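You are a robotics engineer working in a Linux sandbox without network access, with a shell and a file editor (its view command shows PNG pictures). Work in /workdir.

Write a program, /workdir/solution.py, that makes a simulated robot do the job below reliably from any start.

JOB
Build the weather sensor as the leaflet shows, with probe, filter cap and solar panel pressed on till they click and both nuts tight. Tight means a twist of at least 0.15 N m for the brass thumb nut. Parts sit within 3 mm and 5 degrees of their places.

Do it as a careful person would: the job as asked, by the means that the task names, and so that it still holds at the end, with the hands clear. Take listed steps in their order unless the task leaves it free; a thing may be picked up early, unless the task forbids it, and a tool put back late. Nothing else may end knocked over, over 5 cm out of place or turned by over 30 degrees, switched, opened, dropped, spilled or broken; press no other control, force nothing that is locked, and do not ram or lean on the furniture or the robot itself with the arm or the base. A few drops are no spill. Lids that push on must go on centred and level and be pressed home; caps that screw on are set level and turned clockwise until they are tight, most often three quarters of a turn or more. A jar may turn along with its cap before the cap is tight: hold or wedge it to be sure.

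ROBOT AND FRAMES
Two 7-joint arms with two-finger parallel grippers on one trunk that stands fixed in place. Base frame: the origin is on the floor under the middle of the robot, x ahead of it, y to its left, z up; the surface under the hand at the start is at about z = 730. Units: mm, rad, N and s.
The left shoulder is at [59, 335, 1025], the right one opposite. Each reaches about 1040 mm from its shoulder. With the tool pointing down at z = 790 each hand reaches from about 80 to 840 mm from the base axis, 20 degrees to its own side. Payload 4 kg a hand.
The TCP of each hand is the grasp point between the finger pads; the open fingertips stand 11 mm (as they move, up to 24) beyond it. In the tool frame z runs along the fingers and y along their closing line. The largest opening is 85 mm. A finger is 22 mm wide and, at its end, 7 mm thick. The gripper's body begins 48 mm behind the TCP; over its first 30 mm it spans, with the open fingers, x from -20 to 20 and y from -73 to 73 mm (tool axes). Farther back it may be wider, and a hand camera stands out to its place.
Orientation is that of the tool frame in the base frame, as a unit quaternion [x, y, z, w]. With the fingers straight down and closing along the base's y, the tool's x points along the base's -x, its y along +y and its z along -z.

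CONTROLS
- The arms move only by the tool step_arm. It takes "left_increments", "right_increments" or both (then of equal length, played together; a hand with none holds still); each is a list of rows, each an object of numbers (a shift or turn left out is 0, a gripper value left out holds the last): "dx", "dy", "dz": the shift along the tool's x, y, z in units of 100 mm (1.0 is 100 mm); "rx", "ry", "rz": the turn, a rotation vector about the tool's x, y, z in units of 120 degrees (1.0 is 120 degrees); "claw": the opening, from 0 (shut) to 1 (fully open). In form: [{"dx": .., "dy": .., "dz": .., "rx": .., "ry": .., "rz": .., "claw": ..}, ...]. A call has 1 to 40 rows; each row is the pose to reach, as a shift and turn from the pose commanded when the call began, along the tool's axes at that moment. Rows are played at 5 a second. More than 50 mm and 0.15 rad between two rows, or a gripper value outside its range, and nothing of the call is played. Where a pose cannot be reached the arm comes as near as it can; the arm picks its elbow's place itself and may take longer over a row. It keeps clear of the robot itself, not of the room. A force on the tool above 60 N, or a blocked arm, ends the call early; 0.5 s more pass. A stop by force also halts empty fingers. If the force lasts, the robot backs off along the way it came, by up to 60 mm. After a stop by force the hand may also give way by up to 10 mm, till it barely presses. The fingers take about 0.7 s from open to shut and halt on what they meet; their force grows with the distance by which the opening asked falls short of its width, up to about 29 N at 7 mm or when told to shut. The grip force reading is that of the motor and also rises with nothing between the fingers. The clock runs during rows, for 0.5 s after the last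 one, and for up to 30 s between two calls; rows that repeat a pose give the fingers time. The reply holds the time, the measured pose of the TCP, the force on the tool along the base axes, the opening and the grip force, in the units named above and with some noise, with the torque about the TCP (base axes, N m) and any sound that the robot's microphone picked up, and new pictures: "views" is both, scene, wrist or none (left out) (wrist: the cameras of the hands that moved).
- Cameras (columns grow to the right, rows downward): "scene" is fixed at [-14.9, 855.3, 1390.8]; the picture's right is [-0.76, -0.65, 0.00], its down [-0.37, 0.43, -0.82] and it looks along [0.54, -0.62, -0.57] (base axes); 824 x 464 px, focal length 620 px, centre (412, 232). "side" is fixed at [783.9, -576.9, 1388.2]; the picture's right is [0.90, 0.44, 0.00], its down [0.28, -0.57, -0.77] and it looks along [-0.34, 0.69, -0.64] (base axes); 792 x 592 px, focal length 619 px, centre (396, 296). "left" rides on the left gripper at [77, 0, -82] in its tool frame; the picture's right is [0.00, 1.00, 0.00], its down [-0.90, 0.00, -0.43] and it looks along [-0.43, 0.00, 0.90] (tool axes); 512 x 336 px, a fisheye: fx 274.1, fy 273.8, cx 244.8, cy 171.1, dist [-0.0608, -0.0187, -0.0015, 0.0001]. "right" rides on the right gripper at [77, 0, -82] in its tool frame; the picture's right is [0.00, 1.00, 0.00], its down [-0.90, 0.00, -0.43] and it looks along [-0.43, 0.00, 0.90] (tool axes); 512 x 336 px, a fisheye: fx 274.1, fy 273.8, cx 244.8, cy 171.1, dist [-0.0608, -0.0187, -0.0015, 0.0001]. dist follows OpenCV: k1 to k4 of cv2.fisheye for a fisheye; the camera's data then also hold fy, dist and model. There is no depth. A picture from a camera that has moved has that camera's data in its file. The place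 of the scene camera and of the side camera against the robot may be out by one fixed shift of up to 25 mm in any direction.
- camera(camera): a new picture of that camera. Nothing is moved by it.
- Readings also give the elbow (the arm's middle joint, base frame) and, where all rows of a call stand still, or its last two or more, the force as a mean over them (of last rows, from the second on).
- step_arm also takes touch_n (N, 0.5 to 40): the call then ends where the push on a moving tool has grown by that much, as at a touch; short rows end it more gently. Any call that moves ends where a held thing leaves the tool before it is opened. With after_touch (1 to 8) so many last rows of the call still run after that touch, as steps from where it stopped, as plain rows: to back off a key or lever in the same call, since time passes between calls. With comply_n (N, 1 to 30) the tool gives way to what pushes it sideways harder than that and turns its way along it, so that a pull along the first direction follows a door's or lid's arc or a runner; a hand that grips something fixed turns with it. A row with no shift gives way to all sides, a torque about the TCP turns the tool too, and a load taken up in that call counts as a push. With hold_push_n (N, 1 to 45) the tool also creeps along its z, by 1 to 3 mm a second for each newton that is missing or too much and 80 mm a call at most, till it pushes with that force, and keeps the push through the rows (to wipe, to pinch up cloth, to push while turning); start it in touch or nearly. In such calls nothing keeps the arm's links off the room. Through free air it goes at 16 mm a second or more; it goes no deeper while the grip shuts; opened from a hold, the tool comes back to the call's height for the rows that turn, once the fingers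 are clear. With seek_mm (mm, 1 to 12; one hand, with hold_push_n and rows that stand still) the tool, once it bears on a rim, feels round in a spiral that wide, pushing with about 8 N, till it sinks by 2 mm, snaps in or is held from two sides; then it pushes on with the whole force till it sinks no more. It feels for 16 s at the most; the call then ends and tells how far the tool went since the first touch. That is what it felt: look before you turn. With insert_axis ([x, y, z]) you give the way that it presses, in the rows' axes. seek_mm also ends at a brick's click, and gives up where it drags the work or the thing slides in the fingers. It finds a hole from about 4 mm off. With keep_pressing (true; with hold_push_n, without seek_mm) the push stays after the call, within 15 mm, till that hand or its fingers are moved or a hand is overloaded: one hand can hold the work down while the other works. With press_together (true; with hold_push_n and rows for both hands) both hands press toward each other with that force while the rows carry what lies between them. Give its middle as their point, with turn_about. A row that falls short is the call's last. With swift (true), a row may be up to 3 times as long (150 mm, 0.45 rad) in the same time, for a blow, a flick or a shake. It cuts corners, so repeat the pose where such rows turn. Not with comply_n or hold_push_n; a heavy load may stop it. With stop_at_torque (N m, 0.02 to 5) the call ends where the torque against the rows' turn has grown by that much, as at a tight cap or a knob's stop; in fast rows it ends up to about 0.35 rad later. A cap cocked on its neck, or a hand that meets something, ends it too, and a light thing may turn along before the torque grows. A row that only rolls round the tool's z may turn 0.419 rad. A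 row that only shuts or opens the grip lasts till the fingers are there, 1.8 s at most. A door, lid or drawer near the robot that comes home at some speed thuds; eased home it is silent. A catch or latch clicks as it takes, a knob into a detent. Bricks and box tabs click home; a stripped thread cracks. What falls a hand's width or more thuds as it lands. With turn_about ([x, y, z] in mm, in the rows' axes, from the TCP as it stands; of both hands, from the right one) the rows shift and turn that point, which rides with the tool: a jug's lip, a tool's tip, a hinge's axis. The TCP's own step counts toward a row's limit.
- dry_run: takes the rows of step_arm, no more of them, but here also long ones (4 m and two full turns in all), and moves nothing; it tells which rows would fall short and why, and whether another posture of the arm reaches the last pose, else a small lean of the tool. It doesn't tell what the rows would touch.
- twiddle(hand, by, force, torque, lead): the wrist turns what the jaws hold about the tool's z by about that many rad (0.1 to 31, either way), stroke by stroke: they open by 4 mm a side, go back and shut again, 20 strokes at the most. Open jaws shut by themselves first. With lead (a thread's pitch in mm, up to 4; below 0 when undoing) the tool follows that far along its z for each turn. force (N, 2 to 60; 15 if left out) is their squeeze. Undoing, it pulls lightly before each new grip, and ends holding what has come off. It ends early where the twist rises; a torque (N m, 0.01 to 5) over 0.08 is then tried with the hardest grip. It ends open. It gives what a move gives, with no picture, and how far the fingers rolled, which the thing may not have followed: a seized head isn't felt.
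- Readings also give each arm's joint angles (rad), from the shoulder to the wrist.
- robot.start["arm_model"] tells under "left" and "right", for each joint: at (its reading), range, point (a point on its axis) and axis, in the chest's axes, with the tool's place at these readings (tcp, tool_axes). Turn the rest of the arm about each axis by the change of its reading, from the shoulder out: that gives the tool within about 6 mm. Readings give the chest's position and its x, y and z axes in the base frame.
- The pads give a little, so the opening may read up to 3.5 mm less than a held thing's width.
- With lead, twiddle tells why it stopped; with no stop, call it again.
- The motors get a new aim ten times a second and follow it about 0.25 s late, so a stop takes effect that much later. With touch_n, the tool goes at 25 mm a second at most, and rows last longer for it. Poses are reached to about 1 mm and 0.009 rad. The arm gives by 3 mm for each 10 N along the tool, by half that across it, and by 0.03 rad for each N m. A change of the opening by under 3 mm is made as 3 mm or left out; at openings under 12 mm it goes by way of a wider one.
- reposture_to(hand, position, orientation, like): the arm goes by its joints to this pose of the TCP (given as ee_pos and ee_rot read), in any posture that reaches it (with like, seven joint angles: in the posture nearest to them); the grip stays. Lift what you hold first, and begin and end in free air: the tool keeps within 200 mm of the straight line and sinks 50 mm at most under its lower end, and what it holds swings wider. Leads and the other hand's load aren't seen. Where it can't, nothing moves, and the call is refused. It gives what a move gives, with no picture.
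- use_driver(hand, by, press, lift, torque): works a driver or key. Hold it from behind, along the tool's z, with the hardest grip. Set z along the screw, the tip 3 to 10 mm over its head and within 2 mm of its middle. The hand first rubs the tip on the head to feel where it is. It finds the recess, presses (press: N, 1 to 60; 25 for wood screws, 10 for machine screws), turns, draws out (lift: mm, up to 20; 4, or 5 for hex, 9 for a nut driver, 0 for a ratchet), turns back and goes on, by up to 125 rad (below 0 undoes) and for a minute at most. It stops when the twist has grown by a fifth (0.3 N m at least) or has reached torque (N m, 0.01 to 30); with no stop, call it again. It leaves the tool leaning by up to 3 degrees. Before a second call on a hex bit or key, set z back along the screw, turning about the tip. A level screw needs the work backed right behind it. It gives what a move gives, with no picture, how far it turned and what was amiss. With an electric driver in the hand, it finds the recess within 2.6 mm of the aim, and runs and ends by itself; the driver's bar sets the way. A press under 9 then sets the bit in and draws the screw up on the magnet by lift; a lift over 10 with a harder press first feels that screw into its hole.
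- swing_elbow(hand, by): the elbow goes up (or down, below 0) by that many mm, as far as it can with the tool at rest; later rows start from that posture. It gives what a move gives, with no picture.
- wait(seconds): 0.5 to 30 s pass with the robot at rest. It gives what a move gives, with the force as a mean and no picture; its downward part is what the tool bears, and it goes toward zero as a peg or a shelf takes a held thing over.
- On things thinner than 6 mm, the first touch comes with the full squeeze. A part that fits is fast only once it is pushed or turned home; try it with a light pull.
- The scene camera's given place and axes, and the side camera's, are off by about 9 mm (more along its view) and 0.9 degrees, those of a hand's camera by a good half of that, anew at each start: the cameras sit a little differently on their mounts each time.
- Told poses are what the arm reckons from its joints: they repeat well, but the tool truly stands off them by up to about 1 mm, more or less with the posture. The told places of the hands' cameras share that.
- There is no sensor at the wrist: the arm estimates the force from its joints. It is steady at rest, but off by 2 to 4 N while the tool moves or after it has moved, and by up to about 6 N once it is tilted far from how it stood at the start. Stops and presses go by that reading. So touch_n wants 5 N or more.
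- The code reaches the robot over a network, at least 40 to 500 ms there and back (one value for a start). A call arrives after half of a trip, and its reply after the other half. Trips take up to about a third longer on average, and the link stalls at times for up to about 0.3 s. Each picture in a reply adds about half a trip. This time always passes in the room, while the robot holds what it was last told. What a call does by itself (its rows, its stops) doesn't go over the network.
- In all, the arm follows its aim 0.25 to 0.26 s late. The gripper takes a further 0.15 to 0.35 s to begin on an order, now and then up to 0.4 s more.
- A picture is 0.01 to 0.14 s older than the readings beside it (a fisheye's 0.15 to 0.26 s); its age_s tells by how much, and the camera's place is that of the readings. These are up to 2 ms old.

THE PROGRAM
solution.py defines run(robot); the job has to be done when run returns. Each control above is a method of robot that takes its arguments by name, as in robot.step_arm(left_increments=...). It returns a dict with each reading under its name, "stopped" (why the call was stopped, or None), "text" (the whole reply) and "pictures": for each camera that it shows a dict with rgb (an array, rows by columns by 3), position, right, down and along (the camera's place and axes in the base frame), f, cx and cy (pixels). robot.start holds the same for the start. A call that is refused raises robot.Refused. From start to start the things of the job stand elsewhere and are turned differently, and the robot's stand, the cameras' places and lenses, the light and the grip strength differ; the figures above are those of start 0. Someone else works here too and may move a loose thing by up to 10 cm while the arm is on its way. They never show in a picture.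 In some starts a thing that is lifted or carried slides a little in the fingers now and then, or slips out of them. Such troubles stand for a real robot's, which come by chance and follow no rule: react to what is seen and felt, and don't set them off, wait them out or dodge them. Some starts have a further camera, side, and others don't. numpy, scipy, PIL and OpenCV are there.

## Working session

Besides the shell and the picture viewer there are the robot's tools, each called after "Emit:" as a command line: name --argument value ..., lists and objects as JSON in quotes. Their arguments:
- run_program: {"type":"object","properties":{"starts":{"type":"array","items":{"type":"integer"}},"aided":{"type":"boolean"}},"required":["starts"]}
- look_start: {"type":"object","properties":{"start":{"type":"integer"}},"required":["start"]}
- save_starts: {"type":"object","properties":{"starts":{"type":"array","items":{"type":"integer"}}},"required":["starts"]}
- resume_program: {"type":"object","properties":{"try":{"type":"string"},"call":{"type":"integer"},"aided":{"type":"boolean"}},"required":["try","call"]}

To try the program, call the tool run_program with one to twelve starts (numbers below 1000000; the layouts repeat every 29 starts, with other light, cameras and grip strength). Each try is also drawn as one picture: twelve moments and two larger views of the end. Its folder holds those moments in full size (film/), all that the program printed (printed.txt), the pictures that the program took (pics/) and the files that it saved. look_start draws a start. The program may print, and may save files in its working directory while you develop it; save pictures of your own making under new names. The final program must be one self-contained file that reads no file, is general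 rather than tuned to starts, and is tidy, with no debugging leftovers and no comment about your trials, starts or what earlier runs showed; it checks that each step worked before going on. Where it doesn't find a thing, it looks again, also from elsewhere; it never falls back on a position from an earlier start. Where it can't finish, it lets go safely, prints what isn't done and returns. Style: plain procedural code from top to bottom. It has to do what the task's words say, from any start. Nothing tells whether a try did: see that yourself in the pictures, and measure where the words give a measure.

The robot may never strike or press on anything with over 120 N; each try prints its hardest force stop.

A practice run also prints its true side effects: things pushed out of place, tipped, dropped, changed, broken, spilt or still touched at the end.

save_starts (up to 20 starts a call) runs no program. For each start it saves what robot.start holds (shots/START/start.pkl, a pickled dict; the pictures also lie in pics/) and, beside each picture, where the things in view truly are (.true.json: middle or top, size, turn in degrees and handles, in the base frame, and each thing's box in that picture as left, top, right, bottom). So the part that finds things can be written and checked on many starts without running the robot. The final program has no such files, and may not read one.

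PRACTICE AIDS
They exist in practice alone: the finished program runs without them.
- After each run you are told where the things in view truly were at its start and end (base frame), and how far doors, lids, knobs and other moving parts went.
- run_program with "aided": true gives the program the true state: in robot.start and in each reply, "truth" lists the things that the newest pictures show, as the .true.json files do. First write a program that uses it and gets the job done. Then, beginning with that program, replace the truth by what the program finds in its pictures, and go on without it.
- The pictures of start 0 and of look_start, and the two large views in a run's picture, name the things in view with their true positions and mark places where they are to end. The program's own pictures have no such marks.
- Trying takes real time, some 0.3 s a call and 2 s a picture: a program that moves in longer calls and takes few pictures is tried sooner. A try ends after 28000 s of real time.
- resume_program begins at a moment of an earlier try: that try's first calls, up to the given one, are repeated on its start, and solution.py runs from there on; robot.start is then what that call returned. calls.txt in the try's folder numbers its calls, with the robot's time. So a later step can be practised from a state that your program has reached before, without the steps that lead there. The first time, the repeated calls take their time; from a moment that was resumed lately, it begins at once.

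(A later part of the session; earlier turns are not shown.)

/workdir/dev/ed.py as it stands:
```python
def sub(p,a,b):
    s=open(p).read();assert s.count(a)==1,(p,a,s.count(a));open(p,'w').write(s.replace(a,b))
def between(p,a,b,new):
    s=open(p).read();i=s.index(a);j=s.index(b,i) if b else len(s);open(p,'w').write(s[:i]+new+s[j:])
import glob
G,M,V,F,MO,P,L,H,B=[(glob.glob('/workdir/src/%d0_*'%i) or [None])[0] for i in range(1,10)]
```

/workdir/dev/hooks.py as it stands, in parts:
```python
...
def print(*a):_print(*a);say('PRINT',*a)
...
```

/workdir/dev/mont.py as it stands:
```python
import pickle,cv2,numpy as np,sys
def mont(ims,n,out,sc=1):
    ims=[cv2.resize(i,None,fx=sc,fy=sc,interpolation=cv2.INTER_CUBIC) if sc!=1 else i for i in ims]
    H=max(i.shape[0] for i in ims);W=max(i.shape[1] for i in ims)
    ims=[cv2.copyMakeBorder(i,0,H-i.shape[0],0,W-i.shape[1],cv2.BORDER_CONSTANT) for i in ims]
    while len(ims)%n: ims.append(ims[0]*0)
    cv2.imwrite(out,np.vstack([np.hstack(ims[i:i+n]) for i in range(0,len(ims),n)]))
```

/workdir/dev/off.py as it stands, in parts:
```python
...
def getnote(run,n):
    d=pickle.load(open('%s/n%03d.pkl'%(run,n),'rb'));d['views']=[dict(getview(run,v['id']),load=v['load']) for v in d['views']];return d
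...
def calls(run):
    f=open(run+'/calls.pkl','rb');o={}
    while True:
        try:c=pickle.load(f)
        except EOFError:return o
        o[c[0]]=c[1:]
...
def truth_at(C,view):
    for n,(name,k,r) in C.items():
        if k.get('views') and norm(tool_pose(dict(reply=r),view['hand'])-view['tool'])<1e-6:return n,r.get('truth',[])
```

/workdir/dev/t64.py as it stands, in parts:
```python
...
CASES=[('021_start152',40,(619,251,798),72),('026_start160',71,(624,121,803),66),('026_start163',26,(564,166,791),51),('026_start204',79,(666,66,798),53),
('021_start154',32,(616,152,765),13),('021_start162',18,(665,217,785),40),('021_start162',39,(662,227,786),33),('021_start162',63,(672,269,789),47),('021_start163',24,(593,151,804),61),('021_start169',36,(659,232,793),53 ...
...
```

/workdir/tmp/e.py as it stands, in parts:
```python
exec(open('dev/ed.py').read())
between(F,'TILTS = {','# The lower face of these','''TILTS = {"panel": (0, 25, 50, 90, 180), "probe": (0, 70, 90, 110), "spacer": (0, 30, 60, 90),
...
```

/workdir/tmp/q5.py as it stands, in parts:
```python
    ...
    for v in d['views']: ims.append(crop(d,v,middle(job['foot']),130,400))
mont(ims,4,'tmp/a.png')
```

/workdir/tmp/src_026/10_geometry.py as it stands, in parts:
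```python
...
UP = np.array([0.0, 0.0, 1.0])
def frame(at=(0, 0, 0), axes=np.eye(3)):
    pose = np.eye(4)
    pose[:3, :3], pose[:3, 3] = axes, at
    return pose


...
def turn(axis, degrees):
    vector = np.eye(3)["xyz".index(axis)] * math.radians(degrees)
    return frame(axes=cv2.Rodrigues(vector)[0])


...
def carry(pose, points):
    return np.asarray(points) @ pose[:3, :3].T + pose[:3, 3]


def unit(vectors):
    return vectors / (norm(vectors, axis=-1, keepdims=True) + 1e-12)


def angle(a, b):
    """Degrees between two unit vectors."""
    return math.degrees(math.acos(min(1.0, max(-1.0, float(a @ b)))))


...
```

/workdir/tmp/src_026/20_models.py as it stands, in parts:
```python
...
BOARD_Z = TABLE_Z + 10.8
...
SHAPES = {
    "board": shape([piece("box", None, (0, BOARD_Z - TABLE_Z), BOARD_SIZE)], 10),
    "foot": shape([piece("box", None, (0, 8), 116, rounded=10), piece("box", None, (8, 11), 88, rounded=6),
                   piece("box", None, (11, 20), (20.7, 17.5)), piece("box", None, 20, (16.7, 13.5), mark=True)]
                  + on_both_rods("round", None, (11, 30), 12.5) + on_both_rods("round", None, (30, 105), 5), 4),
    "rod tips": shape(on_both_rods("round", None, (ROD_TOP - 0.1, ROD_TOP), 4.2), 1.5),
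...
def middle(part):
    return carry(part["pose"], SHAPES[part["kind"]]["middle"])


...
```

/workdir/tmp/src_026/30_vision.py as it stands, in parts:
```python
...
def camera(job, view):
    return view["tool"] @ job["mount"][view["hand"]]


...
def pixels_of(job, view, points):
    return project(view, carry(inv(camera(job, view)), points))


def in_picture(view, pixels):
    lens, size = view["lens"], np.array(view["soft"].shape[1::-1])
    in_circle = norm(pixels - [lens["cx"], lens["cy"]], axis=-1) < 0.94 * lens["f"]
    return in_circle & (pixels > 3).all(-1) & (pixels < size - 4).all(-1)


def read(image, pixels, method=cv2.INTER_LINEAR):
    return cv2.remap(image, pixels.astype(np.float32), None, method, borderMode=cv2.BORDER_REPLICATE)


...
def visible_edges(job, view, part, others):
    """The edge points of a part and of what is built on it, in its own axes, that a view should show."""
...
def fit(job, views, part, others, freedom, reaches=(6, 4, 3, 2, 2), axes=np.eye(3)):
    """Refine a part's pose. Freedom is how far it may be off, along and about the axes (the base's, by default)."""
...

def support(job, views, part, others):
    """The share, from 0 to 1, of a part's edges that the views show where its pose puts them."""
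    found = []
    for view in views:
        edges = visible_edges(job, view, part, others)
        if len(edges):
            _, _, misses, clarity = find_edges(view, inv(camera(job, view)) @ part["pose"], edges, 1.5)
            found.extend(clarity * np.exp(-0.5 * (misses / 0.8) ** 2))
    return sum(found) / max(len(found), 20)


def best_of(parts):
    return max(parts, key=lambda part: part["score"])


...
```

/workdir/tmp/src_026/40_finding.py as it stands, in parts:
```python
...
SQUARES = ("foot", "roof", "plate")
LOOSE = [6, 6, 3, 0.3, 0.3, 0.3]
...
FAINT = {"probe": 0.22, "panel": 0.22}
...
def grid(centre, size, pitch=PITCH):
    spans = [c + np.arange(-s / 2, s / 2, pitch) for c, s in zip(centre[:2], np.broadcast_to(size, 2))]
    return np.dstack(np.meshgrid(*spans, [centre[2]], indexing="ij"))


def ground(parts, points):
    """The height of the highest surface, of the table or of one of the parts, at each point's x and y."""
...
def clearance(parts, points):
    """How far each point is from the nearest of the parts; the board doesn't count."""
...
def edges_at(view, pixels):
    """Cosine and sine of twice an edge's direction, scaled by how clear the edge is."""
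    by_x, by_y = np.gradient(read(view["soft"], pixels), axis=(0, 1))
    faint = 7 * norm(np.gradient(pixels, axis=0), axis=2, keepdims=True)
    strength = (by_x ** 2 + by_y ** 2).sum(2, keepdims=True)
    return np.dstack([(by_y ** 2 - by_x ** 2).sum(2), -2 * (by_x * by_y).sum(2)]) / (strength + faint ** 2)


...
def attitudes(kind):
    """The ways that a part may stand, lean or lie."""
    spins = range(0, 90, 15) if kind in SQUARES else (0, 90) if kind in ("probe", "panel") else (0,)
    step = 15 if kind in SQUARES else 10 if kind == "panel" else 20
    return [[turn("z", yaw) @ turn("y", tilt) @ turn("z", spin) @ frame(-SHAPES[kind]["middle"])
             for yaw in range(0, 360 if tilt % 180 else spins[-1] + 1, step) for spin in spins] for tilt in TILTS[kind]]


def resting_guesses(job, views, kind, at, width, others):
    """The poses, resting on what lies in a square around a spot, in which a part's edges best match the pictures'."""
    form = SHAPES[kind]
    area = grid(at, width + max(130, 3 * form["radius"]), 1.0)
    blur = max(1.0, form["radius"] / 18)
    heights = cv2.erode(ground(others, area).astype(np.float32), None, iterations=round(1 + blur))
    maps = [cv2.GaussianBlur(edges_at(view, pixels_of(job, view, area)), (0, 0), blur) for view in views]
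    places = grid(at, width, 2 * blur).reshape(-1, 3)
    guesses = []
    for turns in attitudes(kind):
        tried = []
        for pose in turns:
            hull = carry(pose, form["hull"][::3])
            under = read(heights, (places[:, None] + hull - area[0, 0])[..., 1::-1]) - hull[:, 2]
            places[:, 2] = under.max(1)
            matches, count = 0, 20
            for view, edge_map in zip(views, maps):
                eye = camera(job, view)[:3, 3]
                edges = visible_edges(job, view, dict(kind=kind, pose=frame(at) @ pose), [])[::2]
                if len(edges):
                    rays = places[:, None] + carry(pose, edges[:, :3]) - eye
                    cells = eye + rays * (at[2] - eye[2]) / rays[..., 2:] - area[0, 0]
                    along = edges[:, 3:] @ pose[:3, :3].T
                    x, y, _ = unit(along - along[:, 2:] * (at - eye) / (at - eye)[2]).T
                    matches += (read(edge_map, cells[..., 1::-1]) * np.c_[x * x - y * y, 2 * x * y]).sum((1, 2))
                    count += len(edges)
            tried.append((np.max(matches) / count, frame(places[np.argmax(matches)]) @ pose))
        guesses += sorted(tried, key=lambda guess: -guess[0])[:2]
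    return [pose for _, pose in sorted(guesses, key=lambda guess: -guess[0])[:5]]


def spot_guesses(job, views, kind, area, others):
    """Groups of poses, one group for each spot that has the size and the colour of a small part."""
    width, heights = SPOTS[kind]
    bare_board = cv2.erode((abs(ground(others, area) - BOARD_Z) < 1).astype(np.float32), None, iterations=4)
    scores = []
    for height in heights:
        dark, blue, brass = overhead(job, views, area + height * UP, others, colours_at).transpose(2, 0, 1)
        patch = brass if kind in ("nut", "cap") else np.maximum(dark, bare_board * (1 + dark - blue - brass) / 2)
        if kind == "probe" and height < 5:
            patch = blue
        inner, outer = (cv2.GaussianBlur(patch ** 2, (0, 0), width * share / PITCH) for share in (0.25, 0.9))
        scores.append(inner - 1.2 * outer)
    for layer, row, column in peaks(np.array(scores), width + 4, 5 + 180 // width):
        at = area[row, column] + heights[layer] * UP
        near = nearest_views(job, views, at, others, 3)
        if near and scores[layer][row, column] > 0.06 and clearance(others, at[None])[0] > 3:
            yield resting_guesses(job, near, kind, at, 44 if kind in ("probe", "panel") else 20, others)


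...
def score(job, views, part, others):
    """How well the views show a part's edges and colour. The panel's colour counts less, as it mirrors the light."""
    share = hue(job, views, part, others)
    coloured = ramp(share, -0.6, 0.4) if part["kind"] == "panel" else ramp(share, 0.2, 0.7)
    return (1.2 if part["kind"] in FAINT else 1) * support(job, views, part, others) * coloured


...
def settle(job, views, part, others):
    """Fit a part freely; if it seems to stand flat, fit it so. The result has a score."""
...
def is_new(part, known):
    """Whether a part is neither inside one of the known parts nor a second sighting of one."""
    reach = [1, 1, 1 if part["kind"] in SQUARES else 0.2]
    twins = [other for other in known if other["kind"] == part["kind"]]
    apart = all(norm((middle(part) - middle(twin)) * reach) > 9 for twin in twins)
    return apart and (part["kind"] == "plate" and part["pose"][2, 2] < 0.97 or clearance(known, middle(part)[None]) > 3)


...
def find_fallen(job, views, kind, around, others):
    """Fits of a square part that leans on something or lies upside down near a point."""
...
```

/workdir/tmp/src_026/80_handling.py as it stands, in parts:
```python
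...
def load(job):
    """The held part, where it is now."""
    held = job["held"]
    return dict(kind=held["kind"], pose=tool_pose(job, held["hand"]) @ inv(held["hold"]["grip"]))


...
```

```bash
cd /workdir && awk '/DROP spacer/{f=1} f' runs/026_start201/log.txt | grep -v "  tips\|  foot \|  grip\|  tap\|  down\|   ! \|on seat\|grasp\|set down" | cut -c1-130 | head -120; echo; awk '/DROP nut/{f=1} f' runs/026_start162/log.txt | grep -v "  tips\|  grip\|  tap\|  down\|   ! \|grasp\|set down" | cut -c1-130 | head -50
```

```text
DROP spacer in
PRINT Trying again: DROP spacer in.
  search spacer [([546.0, -176.0, 741.0], 58, 0.32)] n28
  search spacer [([671.0, 6.0, 785.0], 65, 0.3)] n29
  PLAN spacer [535. -42. 739.] tilt 0 left stand lean 0 cost 0.2
  inspect spacer 0.82 -0.6 -0.7 0 0 0 0 n30
  PLAN spacer [677. 226. 750.] tilt 0 left stand lean 0 cost 0.1
  inspect spacer 0.74 -0.1 0.1 0 0 0 0 n31
  PLAN spacer [677. 226. 750.] tilt 0 left stand lean 0 cost 0.1
  inspect spacer 0.74 -0.1 -0.7 0 0 0 0 n32
  PLAN spacer [677. 226. 750.] tilt 0 left stand lean 0 cost 0.1
  inspect spacer 0.75 0.1 -0.1 0 0 0 0 n33
  PLAN spacer [677. 226. 750.] tilt 0 left stand lean 0 cost 0.1
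  inspect spacer 0.76 0.5 -0.4 0 0 0 0 n34
  PLAN spacer [677. 226. 750.] tilt 0 left stand lean 0 cost 0.1
  inspect spacer 0.75 1.0 -0.6 0 0 0 0 n35
  PLAN spacer [677. 226. 750.] tilt 0 left stand lean 0 cost 0.1
  inspect spacer 0.74 0.5 -0.8 0 0 0 0 n36
PRINT Trying again: the fingers shut to 0 mm on the spacer.
  search spacer [([722.0, 197.0, 750.0], 0, 0.79)] n37
  PLAN spacer [722. 197. 750.] tilt 0 left stand lean 0 cost 0.4
  inspect spacer 0.70 -0.2 -0.5 0 0 0 0 n38
PRINT Trying again: a move was stopped: stopped in row 1 (left hand): the held thing left the tool; the commanded pose is now the 
  search spacer [([688.0, 226.0, 750.0], 0, 0.79)] n39
  PLAN spacer [688. 226. 750.] tilt 0 left stand lean 0 cost 0.5
  inspect spacer 0.79 -0.5 -0.1 0 0 0 0 n40
  PLAN spacer [687. 226. 750.] tilt 0 left stand lean 0 cost 0.5
  inspect spacer 0.77 0.1 -0.4 0 0 0 0 n41
  PLAN spacer [687. 226. 750.] tilt 0 left stand lean 0 cost 0.5
  inspect spacer 0.77 -1.2 0.2 0 0 0 0 n42
  PLAN spacer [687. 226. 750.] tilt 0 left stand lean 0 cost 0.5
  inspect spacer 0.79 -0.7 0 0 0 0 0 n43
  PLAN spacer [687. 226. 750.] tilt 0 left stand lean 0 cost 0.5
  inspect spacer 0.78 0.2 -0.2 0 0 0 0 n44
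  PLAN spacer [687. 226. 750.] tilt 0 left stand lean 0 cost 0.5
  inspect spacer 0.79 0.1 -0.4 0 0 0 0 n45
  PLAN spacer [687. 226. 750.] tilt 0 left stand lean 0 cost 0.5
  inspect spacer 0.76 -0.9 -0.3 0 0 0 0 n46
  PLAN spacer [687. 226. 750.] tilt 0 left stand lean 0 cost 0.5
  inspect spacer 0.76 -0.2 -0.6 0 0 0 0 n47
  PLAN spacer [687. 226. 750.] tilt 0 left stand lean 0 cost 0.5
  inspect spacer 0.76 -0.4 -0.1 0 0 0 0 n48
  PLAN spacer [687. 226. 750.] tilt 0 left stand lean 0 cost 0.5
  inspect spacer 0.77 -0.8 0.1 0 0 0 0 n49
  PLAN spacer [687. 226. 750.] tilt 0 left stand lean 0 cost 0.5
  inspect spacer 0.74 -1.2 -0.1 0 0 0 0 n50
  PLAN spacer [687. 226. 750.] tilt 0 left stand lean 0 cost 0.5
  inspect spacer 0.76 -0.7 0.4 0 0 0 0 n51
  PLAN spacer [687. 226. 750.] tilt 0 left stand lean 0 cost 0.5
  inspect spacer 0.77 0 -0.4 0 0 0 0 n52
  PLAN spacer [687. 226. 750.] tilt 0 left stand lean 0 cost 0.5
  inspect spacer 0.79 -0.8 0.3 0 0 0 0 n53
  PLAN spacer [687. 226. 750.] tilt 0 left stand lean 0 cost 0.5
  inspect spacer 0.74 0 -0.1 0 0 0 0 n54
  PLAN spacer [687. 226. 750.] tilt 0 left stand lean 0 cost 0.5
  inspect spacer 0.78 -1.1 0 0 0 0 0 n55
  PLAN spacer [687. 226. 750.] tilt 0 left stand lean 0 cost 0.5
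  inspect spacer 0.77 -0.5 0.3 0 0 0 0 n56
  PLAN spacer [687. 226. 750.] tilt 0 left stand lean 0 cost 0.5
  inspect spacer 0.77 -0.1 -0.9 0 0 0 0 n57
  PLAN spacer [687. 226. 750.] tilt 0 left stand lean 0 cost 0.5
  inspect spacer 0.77 -0.9 -0.7 0 0 0 0 n58
  PLAN spacer [687. 226. 750.] tilt 0 left stand lean 0 cost 0.5
  inspect spacer 0.77 -0.7 -0.5 0 0 0 0 n59
PRINT Opening the shield again, as too much went wrong.
  PLAN plate [664.  36. 772.] tilt 0 left stand lean 0 cost 1.4
  inspect plate 0.79 -0.7 -0.6 0.1 0 0 0 n60
STEP 2 plate call 479 t 1089.3 real 1931
  search spacer [] n62
  search spacer [] n63
PRINT Trying again: there is no way to take the spacer.
  search spacer [([548.0, -174.0, 741.0], 58, 0.34)] n65
  search spacer [] n66
  PLAN plate [622. 296. 752.] tilt 0 left seat lean 0 cost 1.0
  inspect plate 0.60 0.3 0 0.2 0 0 -0.1 n67
STEP 3 spacer call 520 t 1264.2 real 2208
  PLAN spacer [687. 226. 750.] tilt 0 left seat lean 0 cost 2.9
  inspect spacer 0.79 -0.3 0.1 0 0 0 0 n73
STEP 4 spacer call 535 t 1292.4 real 2247
  PLAN spacer [597. 216. 750.] tilt 0 left seat lean 0 cost 1.6
  inspect spacer 0.77 0.1 0.1 0 0 0 0 n78
STEP 5 plate call 550 t 1321.8 real 2285
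  PLAN plate [803. 286. 752.] tilt 0 left stand lean 10 cost 3.8
  inspect plate 0.74 -0.2 0.4 0.2 0 0 -0.1 n83
  PLAN plate [727. 286. 752.] tilt 0 left seat lean 0 cost 1.0
  inspect plate 0.68 0.2 -0.6 0.2 0 0 0.1 n84
STEP 6 spacer call 579 t 1376.8 real 2350
  PLAN spacer [ 827. -176.  750.] tilt 0 right stand lean 30 cost 3.8
  inspect spacer 0.61 -0.2 -0.1 0 0 0 0 n89
PRINT Trying again: a move was stopped: stopped in row 6 (right hand): the held thing left the tool; the commanded pose is now the
  search spacer [([719.0, 222.0, 750.0], 0, 0.82)] n90
  PLAN spacer [719. 222. 750.] tilt 0 left seat lean 0 cost 2.9
  inspect spacer 0.76 -0.7 0 0 0 0 0 n91
STEP 7 spacer call 615 t 1456.1 real 2451
  PLAN spacer [ 644. -246.  750.] tilt 0 right stand lean 0 cost 0.1
  inspect spacer 0.69 0.3 -0.1 0 0 0 0 n98
  PLAN spacer [597. -84. 750.] tilt 0 left seat lean 0 cost 1.5
  inspect spacer 0.74 -0.3 0.4 0 0 0 0 n99
STEP 8 plate call 649 t 1522.3 real 2551
  PLAN plate [670. 443. 752.] tilt 8 left seat lean 0 cost 2.6
  inspect plate 0.79 0.2 0 0.2 -0.3 0.1 -0.1 n104
STEP 9 spacer call 667 t 1561.9 real 2608
PRINT Trying again: there is no way to take the spacer.
  search spacer [([974.0, 303.0, 739.0], 68, 0.42)] n109
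  search spacer [] n110
  survey roof:0:0.75 panel:0:0.75 nut:0:0.85 nut:0:0.81 spacer:88:0.58 spacer:93:0.30
  PLAN spacer [ 533. -261.  737.] tilt 88 right stand lean 52 cost 7.5
  inspect spacer 0.78 0.3 -0.2 0.2 0.4 2.4 -11.5 n111
  PLAN spacer [597. 216. 750.] tilt 0 left seat lean 0 cost 2.9
  inspect spacer 0.76 0.1 -0.6 0 0 0 0 n112
STEP 10 spacer call 744 t 1769.8 real 2922
PRINT Trying again: there is no way to take the spacer.
  search spacer [([926.0, 193.0, 741.0], 34, 0.64)] n119
PRINT Trying again: there is no way to take the spacer.
  search spacer [([942.0, 195.0, 738.0], 48, 0.34)] n120
  search spacer [] n121
  survey roof:0:0.72 panel:0:0.75 nut:0:0.87 nut:0:0.85 spacer:91:0.32
  PLAN panel [ 698. -353.  752.] tilt 0 right stand lean 0 cost 1.2
  inspect panel 0.45 0.4 -0.2 0 0 0 -0.1 n122
PRINT Trying again: there is no way to take the spacer.

DROP nut 45
PRINT Trying again: DROP nut 45.
  foot 0.60 2 -0.4 0.7 0 0 0 -0.6 n79
  on seat 0.09 0 0.1 -0.3 0 0 0 n80
  on seat 0.09 0 0.1 -0.3 0 0 0 n81
  search nut [([637.0, 111.0, 748.0], 0, 0.76)] n82
  PLAN nut [637. 111. 748.] tilt 0 left stand lean -10 cost 6.7
  inspect nut 0.61 0.4 0.5 0.1 0 0 0 n83
  PLAN nut [602.   6. 748.] tilt 0 left seat lean 0 cost 1.8
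  inspect nut 0.46 0.1 -2.5 0 0 0 0 n84
  PLAN nut [602.   3. 748.] tilt 0 left seat lean 0 cost 1.8
  inspect nut 0.44 -0.1 0 0 0 0 0.1 n85
  foot 0.47 2 -0.2 0.3 -0.1 0 0 0.1 n87
  foot 0.51 2 0 0 0 0 0 -0.2 n89
  foot 0.48 4 -0.5 -0.4 0 0 0 0.7 n90
  on seat 0.79 0.2 -0.8 8.5 0.7 0.1 0 n91
STEP 13 nut call 441 t 1161.3 real 2083
  PLAN nut [ 562. -120.  748.] tilt 0 left seat lean 0 cost 1.7
  inspect nut 0.56 0.4 -0.1 0 0 0 0 n92
DROP nut 9
PRINT Trying again: DROP nut 9.
  foot 0.39 6 -0.6 -3.6 0 0 0 0 n93
  on seat 0.09 0.2 0.4 -0.9 0 0.2 0 n94
  on seat 0.11 0.1 -0.2 9.3 0.1 -0.1 0 n95
  search nut [] n96
  search nut [] n97
  survey panel:0:0.62
  search nut [] n98
  search nut [] n99
  search nut [] n100
  search nut [] n101
  search nut [([316.0, -408.0, 740.0], 44, 0.35)] n102
  search nut [] n103
  search nut [] n104
  search nut [] n105
  search nut [] n106
  search nut [] n107
  search nut [] n108
  search nut [] n109
  search nut [] n110
  search nut [] n111
  foot 0.36 6 0.1 -0.6 0 0 0 0.7 n112
  on seat 0.11 -0.3 0.6 -0.2 -0.1 0.1 0 n113
  on seat 0.11 0 -0.6 9.1 0 0 0 n114
  search nut [] n115
  search nut [] n116
  survey panel:0:0.63
  foot 0.35 6 0.2 -0.3 0 0 0 -0.2 n117
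  on seat 0.10 0.4 0.9 4.9 -0.2 0 0 n118
  on seat 0.11 0.2 -0.3 9.0 0 0.1 0 n119
```

```bash
cd /workdir && cat tmp/e.txt tmp/b.txt
```

```text
erode 021_start152 40 plate 72 89s [(74, 134, 0.24), (74, 134, 0.24), (67, 164, 0.21), (67, 164, 0.21)]
erode 026_start160 71 roof 66 91s [(184, 60, 0.15), (177, 68, 0.14), (184, 60, 0.14), (174, 72, 0.13)]
erode 026_start163 26 plate 51 108s [(77, 135, 0.44), (77, 135, 0.44), (80, 133, 0.2), (80, 133, 0.2)]
erode 026_start204 79 roof 53 82s [(58, 157, 0.3), (58, 157, 0.3), (58, 161, 0.22), (58, 161, 0.22)]
erode 021_start154 32 plate 13 61s [(1, 13, 0.77), (1, 13, 0.77), (1, 13, 0.58), (1, 13, 0.58)]
erode 021_start162 18 plate 40 64s [(1, 39, 0.67), (1, 39, 0.51), (41, 167, 0.42), (41, 167, 0.42)]
erode 021_start162 39 plate 33 67s [(1, 33, 0.66), (1, 33, 0.66), (1, 33, 0.66), (1, 33, 0.66)]
board 021_start152 40 plate 72 90s [(81, 180, 1.0), (81, 180, 1.0), (81, 180, 1.0), (81, 180, 1.0)]
board 026_start160 71 roof 66 87s [(177, 68, 0.14), (174, 72, 0.13)]
board 026_start163 26 plate 51 99s [(95, 175, 0.58), (95, 175, 0.58), (95, 175, 0.58), (95, 175, 0.58)]
board 026_start204 79 roof 53 89s [(127, 138, 0.18), (127, 138, 0.18)]
board 021_start154 32 plate 13 63s [(1, 13, 0.77), (1, 13, 0.77), (1, 13, 0.58), (1, 13, 0.58)]
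board 021_start162 18 plate 40 66s [(1, 39, 0.67), (1, 39, 0.51), (56, 180, 0.48), (56, 180, 0.48)]
board 021_start162 39 plate 33 63s [(55, 180, 0.9), (55, 180, 0.9), (55, 180, 0.9), (55, 180, 0.9)]
```

```bash
cd /workdir && kill -- -$(cat /tmp/bash_jobs.1000/632ae23af496/pid); sleep 1; pgrep -af t64.py; python - <<'E'
exec(open('/workdir/dev/off.py').read())
run='runs/026_start204';d=getnote(run,79);C=calls(run);t=truth_at(C,d['views'][-1])
print([x for x in t[1] if 'roof' in x['name']])
import cProfile,pstats
around=(d['views'][-1]['tool'][:3,3]+d['views'][-2]['tool'][:3,3])/2
print(around)
cProfile.run("find_fallen(d,d['views'],'roof',around,d['others'])",'tmp/prof')
pstats.Stats('tmp/prof').sort_stats('cumtime').print_stats(14)
E
```

```text
[{'name': 'shield roof', 'centre': [666.0, 66.0, 798.0], 'size': [124.0, 124.0, 26.0], 'yaw': -80.0, 'tilt': 53, 'foot_top_z': [741.0, 856.0]}]
[634.65  68.3  929.85]
Thu Dec 24 18:35:53 2026    tmp/prof

         2129128 function calls (2114608 primitive calls) in 58.706 seconds

   Ordered by: cumulative time
   List reduced from 213 to 14 due to restriction <14>

   ncalls  tottime  percall  cumtime  percall filename:lineno(function)
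        1    0.000    0.000   58.705   58.705 {built-in method builtins.exec}
        1    0.000    0.000   58.705   58.705 <string>:1(<module>)
        1    0.001    0.001   58.705   58.705 <string>:714(find_fallen)
        1   28.754   28.754   56.686   56.686 <string>:574(resting_guesses)
     6664    0.067    0.000   16.370    0.002 <string>:271(read)
     6664   12.999    0.002   12.999    0.002 {remap}
     4376    0.400    0.000   10.076    0.002 <string>:297(visible_edges)
     4376    0.283    0.000    8.649    0.002 <string>:285(in_sight)
     4376    5.127    0.001    5.642    0.001 <string>:275(hidden)
    35173    3.338    0.000    3.338    0.000 {method 'astype' of 'numpy.ndarray' objects}
    65788    2.094    0.000    2.094    0.000 {method 'reduce' of 'numpy.ufunc' objects}
       20    0.015    0.001    1.777    0.089 <string>:358(fit)
      440    0.035    0.000    0.934    0.002 <string>:341(edge_equations)
```

```bash
cd /workdir && cat > dev/t65.py <<'E'
exec(open('/workdir/dev/t64.py').read().split('mode=')[0])
out=[]
for run,n,at,tilt in CASES[int(sys.argv[1])::2]:
    d=getnote('runs/'+run,n);kind=[t for t in d['text'] if isinstance(t,str) and t in SQUARES][0]
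    around=(d['views'][-1]['tool'][:3,3]+d['views'][-2]['tool'][:3,3])/2
    G=[dict(kind=kind,pose=frame(at)@turn('z',y)@turn('y',tilt)@turn('z',s)@frame(-SHAPES[kind]['middle'])) for y in range(0,360,8) for s in ((0,) if tilt>45 else range(0,90,10))]
    sc=[support(d,d['views'][:3],fit(d,d['views'][:3],g,[],[1,1,1,.2,.2,.2],(10,6,3)),[]) for g in G]
    g=G[np.argmax(sc)]
    b=best_of(settle(d,d['views'],fit(d,d['views'],dict(g,pose=g['pose']@turn('z',q)),[],[1,1,1,.2,.2,.2],(10,6,3)),d['others']) for q in (0,90))
    print(run,n,kind,tilt,round(norm(middle(b)-at)),round(angle(b['pose'][:3,2],UP)),round(b['score'],2),flush=True)
    out.append((run,n,kind,around,b))
pickle.dump(out,open('tmp/fallen%s.pkl'%sys.argv[1],'wb'))
E
(python dev/t65.py 0 > tmp/e.txt 2>&1 &) ; python dev/t65.py 1 > tmp/b.txt 2>&1; sleep 20; cat tmp/e.txt tmp/b.txt
```

```text
021_start152 40 plate 72 1 72 0.73
026_start163 26 plate 51 1 50 0.72
021_start154 32 plate 13 1 13 0.77
026_start160 71 roof 66 1 66 0.6
026_start204 79 roof 53 2 54 0.49
021_start162 18 plate 40 1 39 0.67
021_start162 63 plate 47 2 46 0.66
021_start169 36 plate 53 1 53 0.64
026_start169 78 roof 46 1 45 0.15
```

```bash
cd /workdir && sleep 60; cat tmp/e.txt; cat > dev/t66.py <<'E'
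exec(open('/workdir/dev/off.py').read())
CASES=sum([pickle.load(open(f,'rb')) for f in sorted(glob.glob('tmp/fallen?.pkl'))],[])
ims=[]
for run,n,kind,around,true in CASES:
    if (run[-3:],n) not in (('152',40),('160',71),('204',79),('163',26)):continue
    d=getnote('runs/'+run,n);views=d['views'][-4:];at=np.r_[around[:2],BOARD_Z+40];form=SHAPES[kind]
    area=grid(at,240+3*form['radius'],1.0);blur=form['radius']/18
    maps=[cv2.GaussianBlur(edges_at(v,pixels_of(d,v,area)),(0,0),blur) for v in views]
    heights = cv2.erode(ground(d['others'], area).astype(np.float32), None, iterations=round(1 + blur))
    hull=carry(true['pose'],form['hull'][::3])
    print(run,n,'lift',(read(heights,(hull-area[0,0])[None,:,1::-1])-hull[:,2]).max(),[(read(cv2.erode(heights,None,iterations=k),(hull-area[0,0])[None,:,1::-1])-hull[:,2]).max().round() for k in (5,10,15)])
    for v,m in zip(views,maps):
        eye=camera(d,v)[:3,3];e=visible_edges(d,v,true,[]);rays=carry(true['pose'],e[:,:3])-eye
        cells=eye+rays*(at[2]-eye[2])/rays[:,2:]-area[0,0]
        im=np.dstack([(128+400*m[...,0]),(128+400*m[...,1]),128+0*m[...,0]]).clip(0,255).astype(np.uint8)
        for c in cells[::3]:cv2.circle(im,(int(c[1]),int(c[0])),1,(0,0,255),-1)
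        ims.append(cv2.resize(im,(450,450)))
mont(ims,4,'tmp/a.png')
E
python dev/t66.py
```

```text
021_start152 40 plate 72 1 72 0.73
026_start163 26 plate 51 1 50 0.72
021_start154 32 plate 13 1 13 0.77
021_start162 39 plate 33 1 33 0.66
021_start163 24 plate 61 1 61 0.57
026_start169 34 plate 56 0 55 0.63
026_start160 18 plate 180 0 180 0.91
021_start152 40 lift -1.365814490181947 [np.float64(-1.0), np.float64(-1.0), np.float64(-1.0)]
026_start163 26 lift -1.1745208183968998 [np.float64(-1.0), np.float64(-1.0), np.float64(-1.0)]
026_start160 71 lift 0.2432057321929051 [np.float64(0.0), np.float64(0.0), np.float64(0.0)]
026_start204 79 lift 8.775099035228891 [np.float64(1.0), np.float64(-1.0), np.float64(-1.0)]
```

View /workdir/tmp/a.png

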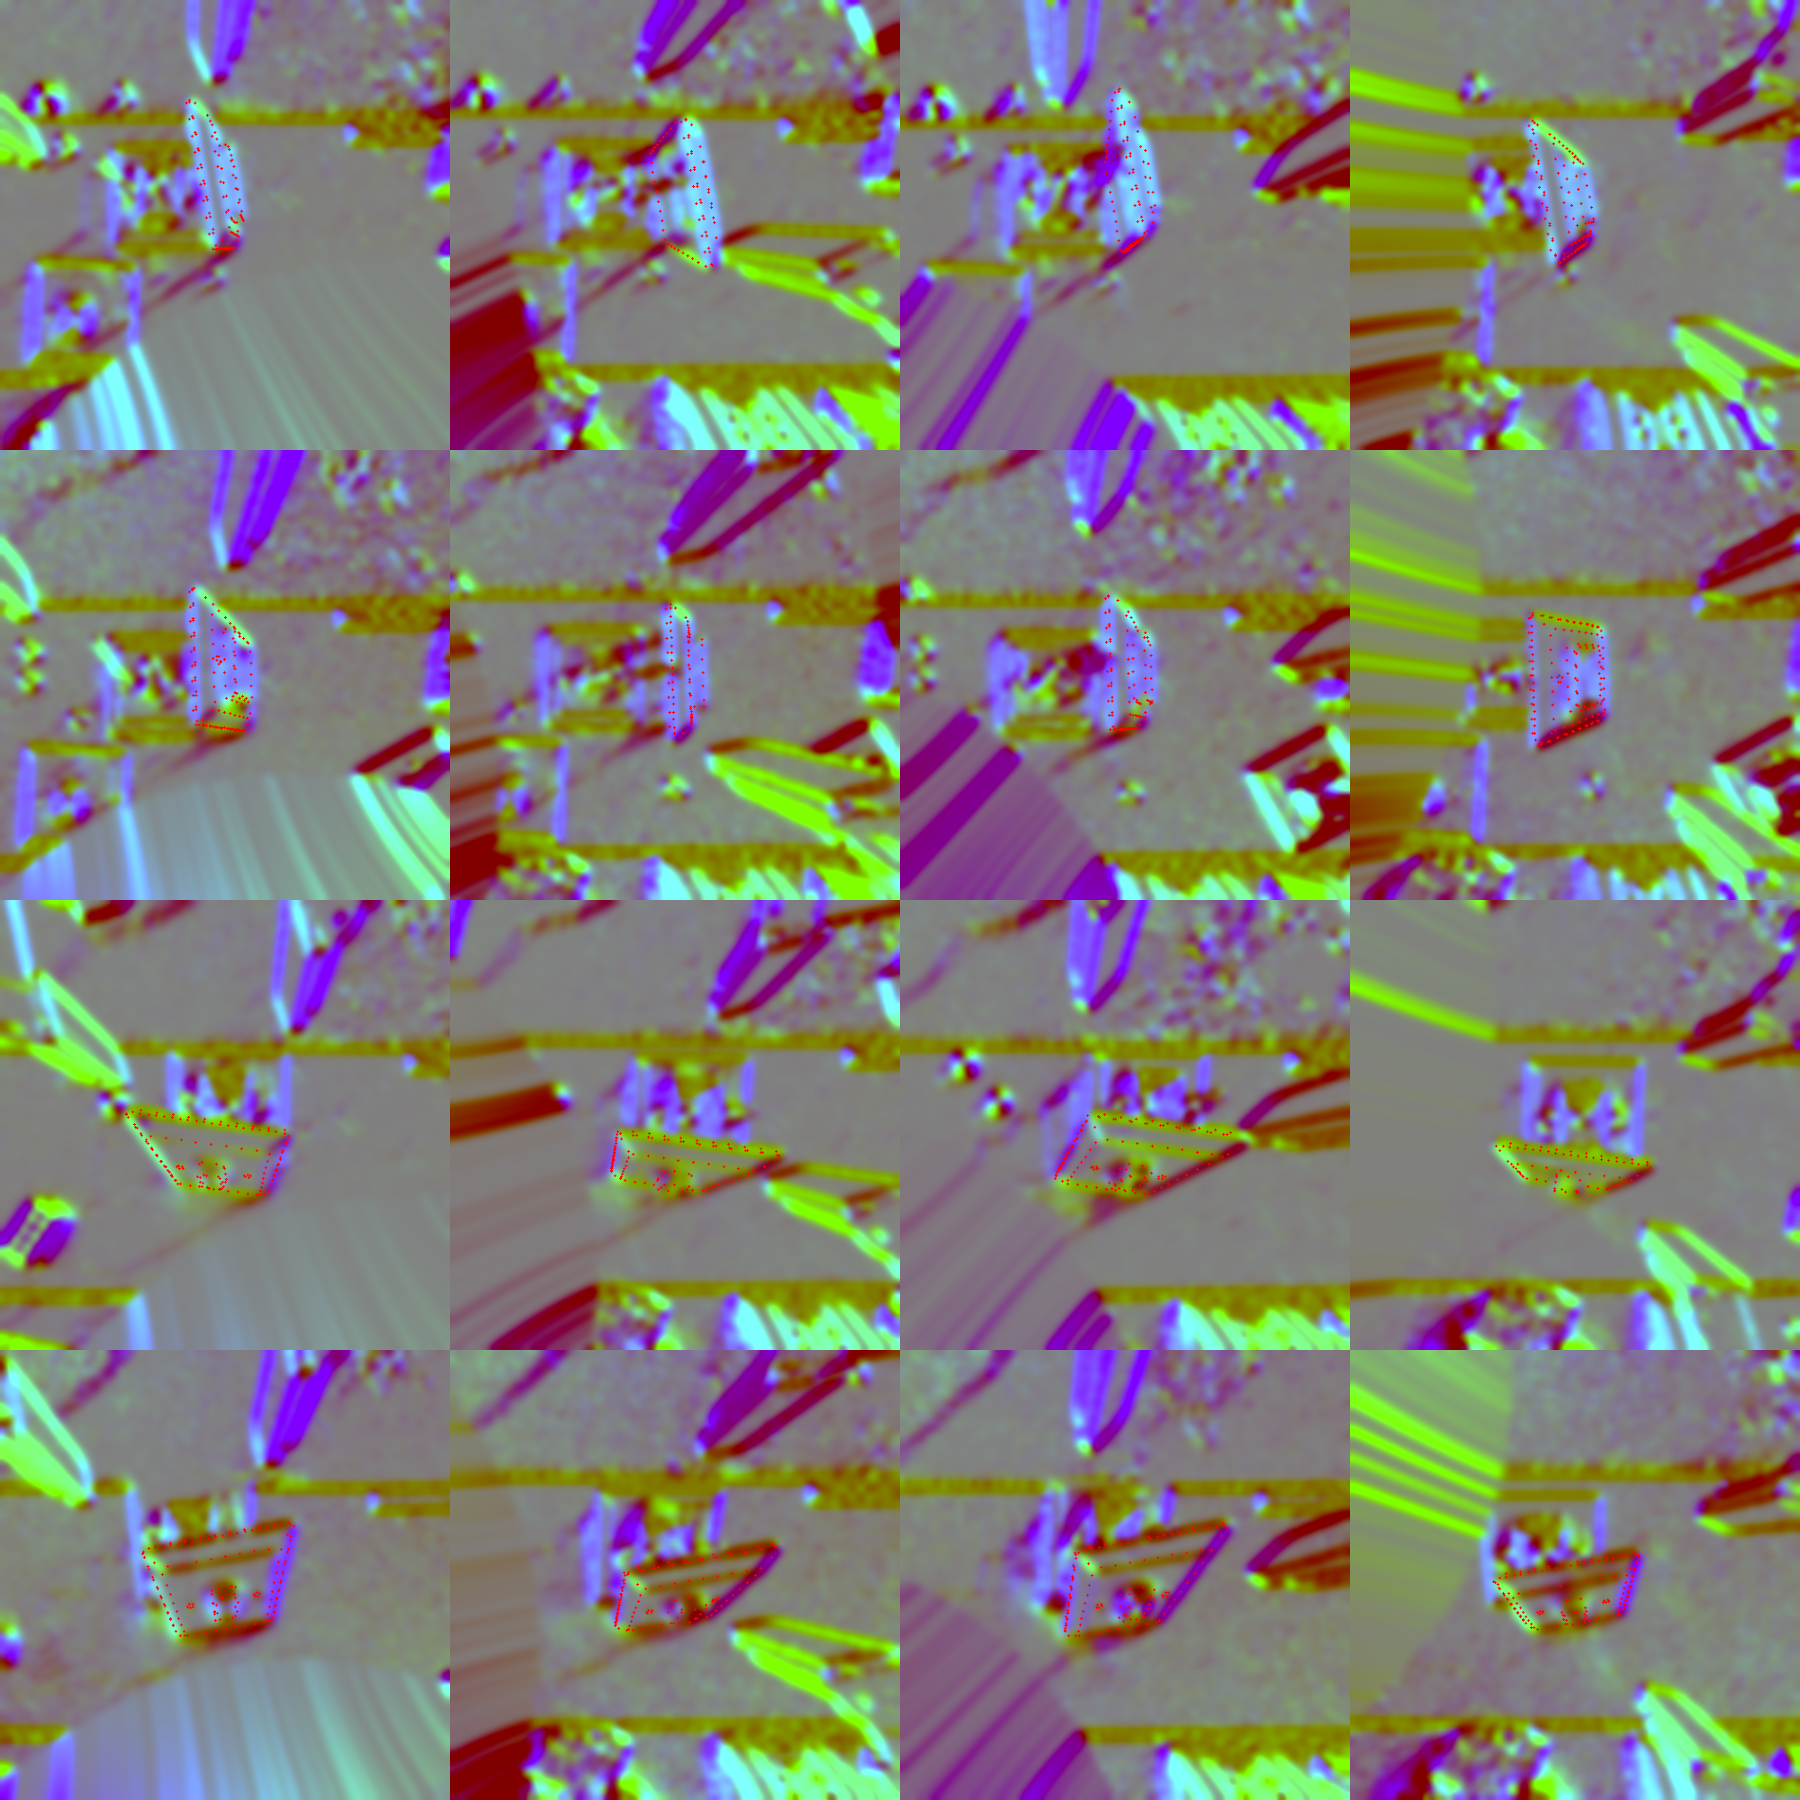

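```bash
cd /workdir && cat > tmp/ed1.py <<'E'
exec(open('dev/ed.py').read())
between(F,'def resting_guesses','def spot_guesses','''def resting_guesses(job, views, kind, at, width, others):
    """The poses, resting on what lies in a square around a spot, in which a part's edges best match the pictures'."""
    form, guesses, maps = SHAPES[kind], [], []
    area = grid(at, width + max(130, 3 * form["radius"]), 1.0)
    blur, skip = max(1.0, form["radius"] / 18), 5 if kind in SQUARES else 2
    heights = cv2.erode(ground(others, area).astype(np.float32), None, iterations=round(2 * blur))
    for view in views:
        pixels = pixels_of(job, view, area)
        maps.append(cv2.GaussianBlur(edges_at(view, pixels) * in_picture(view, pixels)[..., None], (0, 0), blur))
        if kind in SQUARES:
            # A crowd of edges must not count for more than a single clear one.
            maps[-1] /= 0.15 + norm(maps[-1], axis=2, keepdims=True)
    places = grid(at, width, 2 * blur).reshape(-1, 3)
    for turns in attitudes(kind):
        tried = []
        for pose in turns:
            hull = carry(pose, form["hull"][::skip + 1])
            under = read(heights, (places[:, None] + hull - area[0, 0])[..., 1::-1]) - hull[:, 2]
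            places[:, 2] = under.max(1)
            matches, count = 0, 20
            for view, edge_map in zip(views, maps):
                eye = camera(job, view)[:3, 3]
                edges = visible_edges(job, view, dict(kind=kind, pose=frame(at) @ pose), [])[::skip]
                if len(edges):
                    rays = places[:, None] + carry(pose, edges[:, :3]) - eye
                    cells = eye + rays * (at[2] - eye[2]) / rays[..., 2:] - area[0, 0]
                    along = edges[:, 3:] @ pose[:3, :3].T
                    x, y, _ = unit(along - along[:, 2:] * (at - eye) / (at - eye)[2]).T
                    matches += (read(edge_map, cells[..., 1::-1]) * np.c_[x * x - y * y, 2 * x * y]).sum((1, 2))
                    count += len(edges)
            tried.append((np.max(matches) / count, frame(places[np.argmax(matches)]) @ pose))
        guesses += sorted(tried, key=lambda guess: -guess[0])[:skip]
    return [pose for _, pose in sorted(guesses, key=lambda guess: -guess[0])]


''')
sub(F,'44 if kind in ("probe", "panel") else 20, others)','44 if kind in ("probe", "panel") else 20, others)[:5]')
sub(F,'part["kind"] == "plate" and part["pose"][2, 2] < 0.97 or clearance(known, middle(part)[None]) > 3)','over_probe or clearance(known, middle(part)[None]) > 3)')
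sub(F,'''    return apart and (over''','''    over_probe = part["kind"] == "plate" and abs(part["pose"][2, 2]) < 0.97
    return apart and (over''')
sub(V,'def support(job, views, part, others):','def support(job, views, part, others, least=20):')
sub(V,'max(len(found), 20)','max(len(found), least)')
sub(F,'''    return (1.2 if part["kind"] in FAINT else 1) * support(job, views, part, others) * coloured''','''    least = 20 + 70 * len(views) * (part["kind"] in SQUARES)
    return (1.2 if part["kind"] in FAINT else 1) * support(job, views, part, others, least) * coloured''')
E
python tmp/ed1.py; cat > dev/t67.py <<'E'
exec(open('/workdir/dev/off.py').read())
CASES=sum([pickle.load(open(f,'rb')) for f in sorted(glob.glob('tmp/fallen%s.pkl'%sys.argv[1]))],[])
for run,n,kind,around,true in CASES:
    d=getnote('runs/'+run,n);at=middle(true)
    t=time.time();F=find_fallen(d,d['views'],kind,around,d['others']);good=sum(norm(middle(p)-at)<5 for p in F);F.sort(key=lambda p:-p['score'])
    bad=[p for p in F if norm(middle(p)-at)>5]
    print(run,n,kind,round(angle(true['pose'][:3,2],UP)),'%.0fs'%(time.time()-t),good,[(round(norm(middle(p)-at)),round(angle(p['pose'][:3,2],UP)),round(float(p['score']),2)) for p in F[:1]+bad[:1]],flush=True)
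E
(python dev/t67.py 0 > tmp/e.txt 2>&1 &) ; python dev/t67.py 1 > tmp/b.txt 2>&1; sleep 45; cat tmp/e.txt tmp/b.txt
```

```text
021_start152 40 plate 72 39s 4 [(0, 72, 0.73), (69, 142, 0.37)]
026_start163 26 plate 50 55s 3 [(0, 50, 0.72), (77, 135, 0.44)]
021_start154 32 plate 13 50s 19 [(0, 13, 0.77), (70, 164, 0.38)]
021_start162 39 plate 33 47s 13 [(0, 33, 0.66), (12, 177, 0.36)]
021_start163 24 plate 61 47s 12 [(0, 61, 0.57), (18, 120, 0.52)]
026_start169 34 plate 55 52s 12 [(0, 55, 0.63), (19, 126, 0.61)]
026_start160 18 plate 180 40s 20 [(0, 180, 0.91), (19, 158, 0.48)]
026_start160 71 roof 66 40s 0 [(102, 172, 0.37), (102, 172, 0.37)]
026_start204 79 roof 54 49s 2 [(1, 52, 0.4), (56, 154, 0.31)]
021_start162 18 plate 39 48s 12 [(0, 39, 0.67), (18, 140, 0.63)]
021_start162 63 plate 46 45s 9 [(0, 46, 0.66), (19, 135, 0.56)]
021_start169 36 plate 53 54s 16 [(0, 53, 0.64), (19, 128, 0.61)]
026_start169 78 roof 45 50s 20 [(1, 45, 0.56), (5, 42, 0.28)]
```

```bash
cd /workdir && cat > tmp/q7.py <<'E'
exec(open('/workdir/dev/off.py').read())
CASES=pickle.load(open('tmp/fallen1.pkl','rb'))
for run,n,kind,around,true in CASES[int(sys.argv[1]):][:1]:
    d=getnote('runs/'+run,n);at=middle(true);V=d['views']
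    P=resting_guesses(d,V[-4:],kind,np.r_[around[:2],BOARD_Z+40],240,d['others'])
    for i,p in enumerate(P):
        g=dict(kind=kind,pose=p)
        if 40<angle(p[:3,2],UP)<90:
            r=[settle(d,V,fit(d,V,dict(g,pose=p@turn('z',q)),O,fr,(12,12,10,8,8,6)),d['others']) for O,fr in ((d['others'],LOOSE),([],[10,10,10,.3,.3,.3])) for q in (0,90)]
            print(run,i,(middle(g)-at).round(),round(angle(p[:3,2],UP)),round(angle(p[:3,2],true['pose'][:3,2])),[(round(norm(middle(x)-at)),round(float(x['score']),2)) for x in r])
E
(python tmp/q7.py 1 > tmp/e.txt 2>&1 &) ; python tmp/q7.py 0; sleep 8; cat tmp/e.txt
```

```text
026_start160 0 [-115.   90.   22.] 70 136 [(158, 0.13), (158, 0.13), (155, 0.08), (155, 0.08)]
026_start160 1 [-115.   90.   20.] 70 136 [(147, 0.06), (147, 0.06), (147, 0.06), (147, 0.06)]
026_start160 6 [ 0. -7. 11.] 70 8 [(0, 0.6), (1, 0.45), (0, 0.6), (1, 0.45)]
026_start160 8 [-86.  22.  20.] 42 108 [(91, 0.19), (91, 0.19), (92, 0.19), (92, 0.18)]
026_start160 10 [-134.  118.    6.] 57 123 [(191, 0.09), (190, 0.09), (193, 0.11), (193, 0.09)]
026_start160 15 [-134.  118.    4.] 57 123 [(184, 0.15), (184, 0.14), (186, 0.13), (186, 0.12)]
026_start160 16 [ 0.  3. 13.] 70 8 [(0, 0.54), (0, 0.6), (0, 0.54), (0, 0.6)]
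026_start160 20 [-86.  13.  19.] 42 108 [(89, 0.28), (89, 0.26), (90, 0.17), (91, 0.21)]
026_start160 21 [-115.   90.   13.] 70 136 [(148, 0.09), (149, 0.09), (150, 0.1), (150, 0.09)]
026_start160 27 [-76.   3.  20.] 42 101 [(80, 0.16), (80, 0.16), (80, 0.16), (80, 0.16)]
026_start160 29 [10.  3.  8.] 57 11 [(9, 0.18), (6, 0.25), (9, 0.17), (6, 0.25)]
026_start160 31 [-86.  22.  20.] 42 106 [(93, 0.18), (93, 0.18), (93, 0.18), (93, 0.18)]
026_start160 32 [-86.  22.  19.] 42 108 [(91, 0.22), (91, 0.23), (92, 0.22), (93, 0.23)]
026_start160 33 [-125.  -26.   19.] 57 123 [(126, 0.1), (126, 0.1), (126, 0.11), (126, 0.11)]
026_start160 34 [10. -7.  6.] 57 12 [(6, 0.27), (10, 0.2), (6, 0.27), (10, 0.2)]
026_start204 0 [ 3. -2.  0.] 57 6 [(1, 0.41), (1, 0.49), (1, 0.41), (0, 0.49)]
026_start204 2 [ 3. -2. 11.] 57 9 [(1, 0.41), (1, 0.49), (1, 0.41), (1, 0.48)]
026_start204 3 [-6. -2.  4.] 70 17 [(3, 0.25), (0, 0.5), (3, 0.25), (0, 0.5)]
026_start204 5 [ 3.  7. -1.] 42 12 [(1, 0.39), (1, 0.48), (1, 0.38), (1, 0.48)]
026_start204 6 [3. 7. 9.] 57 17 [(12, 0.2), (12, 0.22), (12, 0.2), (12, 0.22)]
026_start204 7 [  3. -12.  22.] 70 24 [(25, 0.13), (25, 0.13), (25, 0.13), (25, 0.13)]
026_start204 8 [-112.  113.   12.] 57 107 [(181, 0.12), (180, 0.12), (181, 0.12), (180, 0.12)]
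026_start204 12 [ 3. -2. 17.] 57 17 [(16, 0.13), (15, 0.13), (16, 0.13), (15, 0.13)]
026_start204 13 [-45.  36.  67.] 70 123 [(87, 0.1), (87, 0.09), (87, 0.1), (87, 0.09)]
026_start204 15 [-35. 113.  14.] 70 17 [(121, 0.14), (122, 0.14), (122, 0.14), (122, 0.14)]
026_start204 16 [-83. -22.  17.] 42 93 [(87, 0.22), (87, 0.23), (87, 0.22), (87, 0.23)]
026_start204 18 [-54. 103.  22.] 70 17 [(118, 0.06), (118, 0.05), (118, 0.05), (118, 0.05)]
026_start204 19 [ 3. -2.  1.] 42 19 [(4, 0.24), (4, 0.23), (3, 0.23), (4, 0.23)]
026_start204 23 [ 3. -2.  1.] 42 12 [(1, 0.46), (1, 0.4), (1, 0.46), (1, 0.4)]
026_start204 25 [-83. -22.  17.] 42 88 [(88, 0.15), (88, 0.16), (88, 0.15), (88, 0.16)]
```

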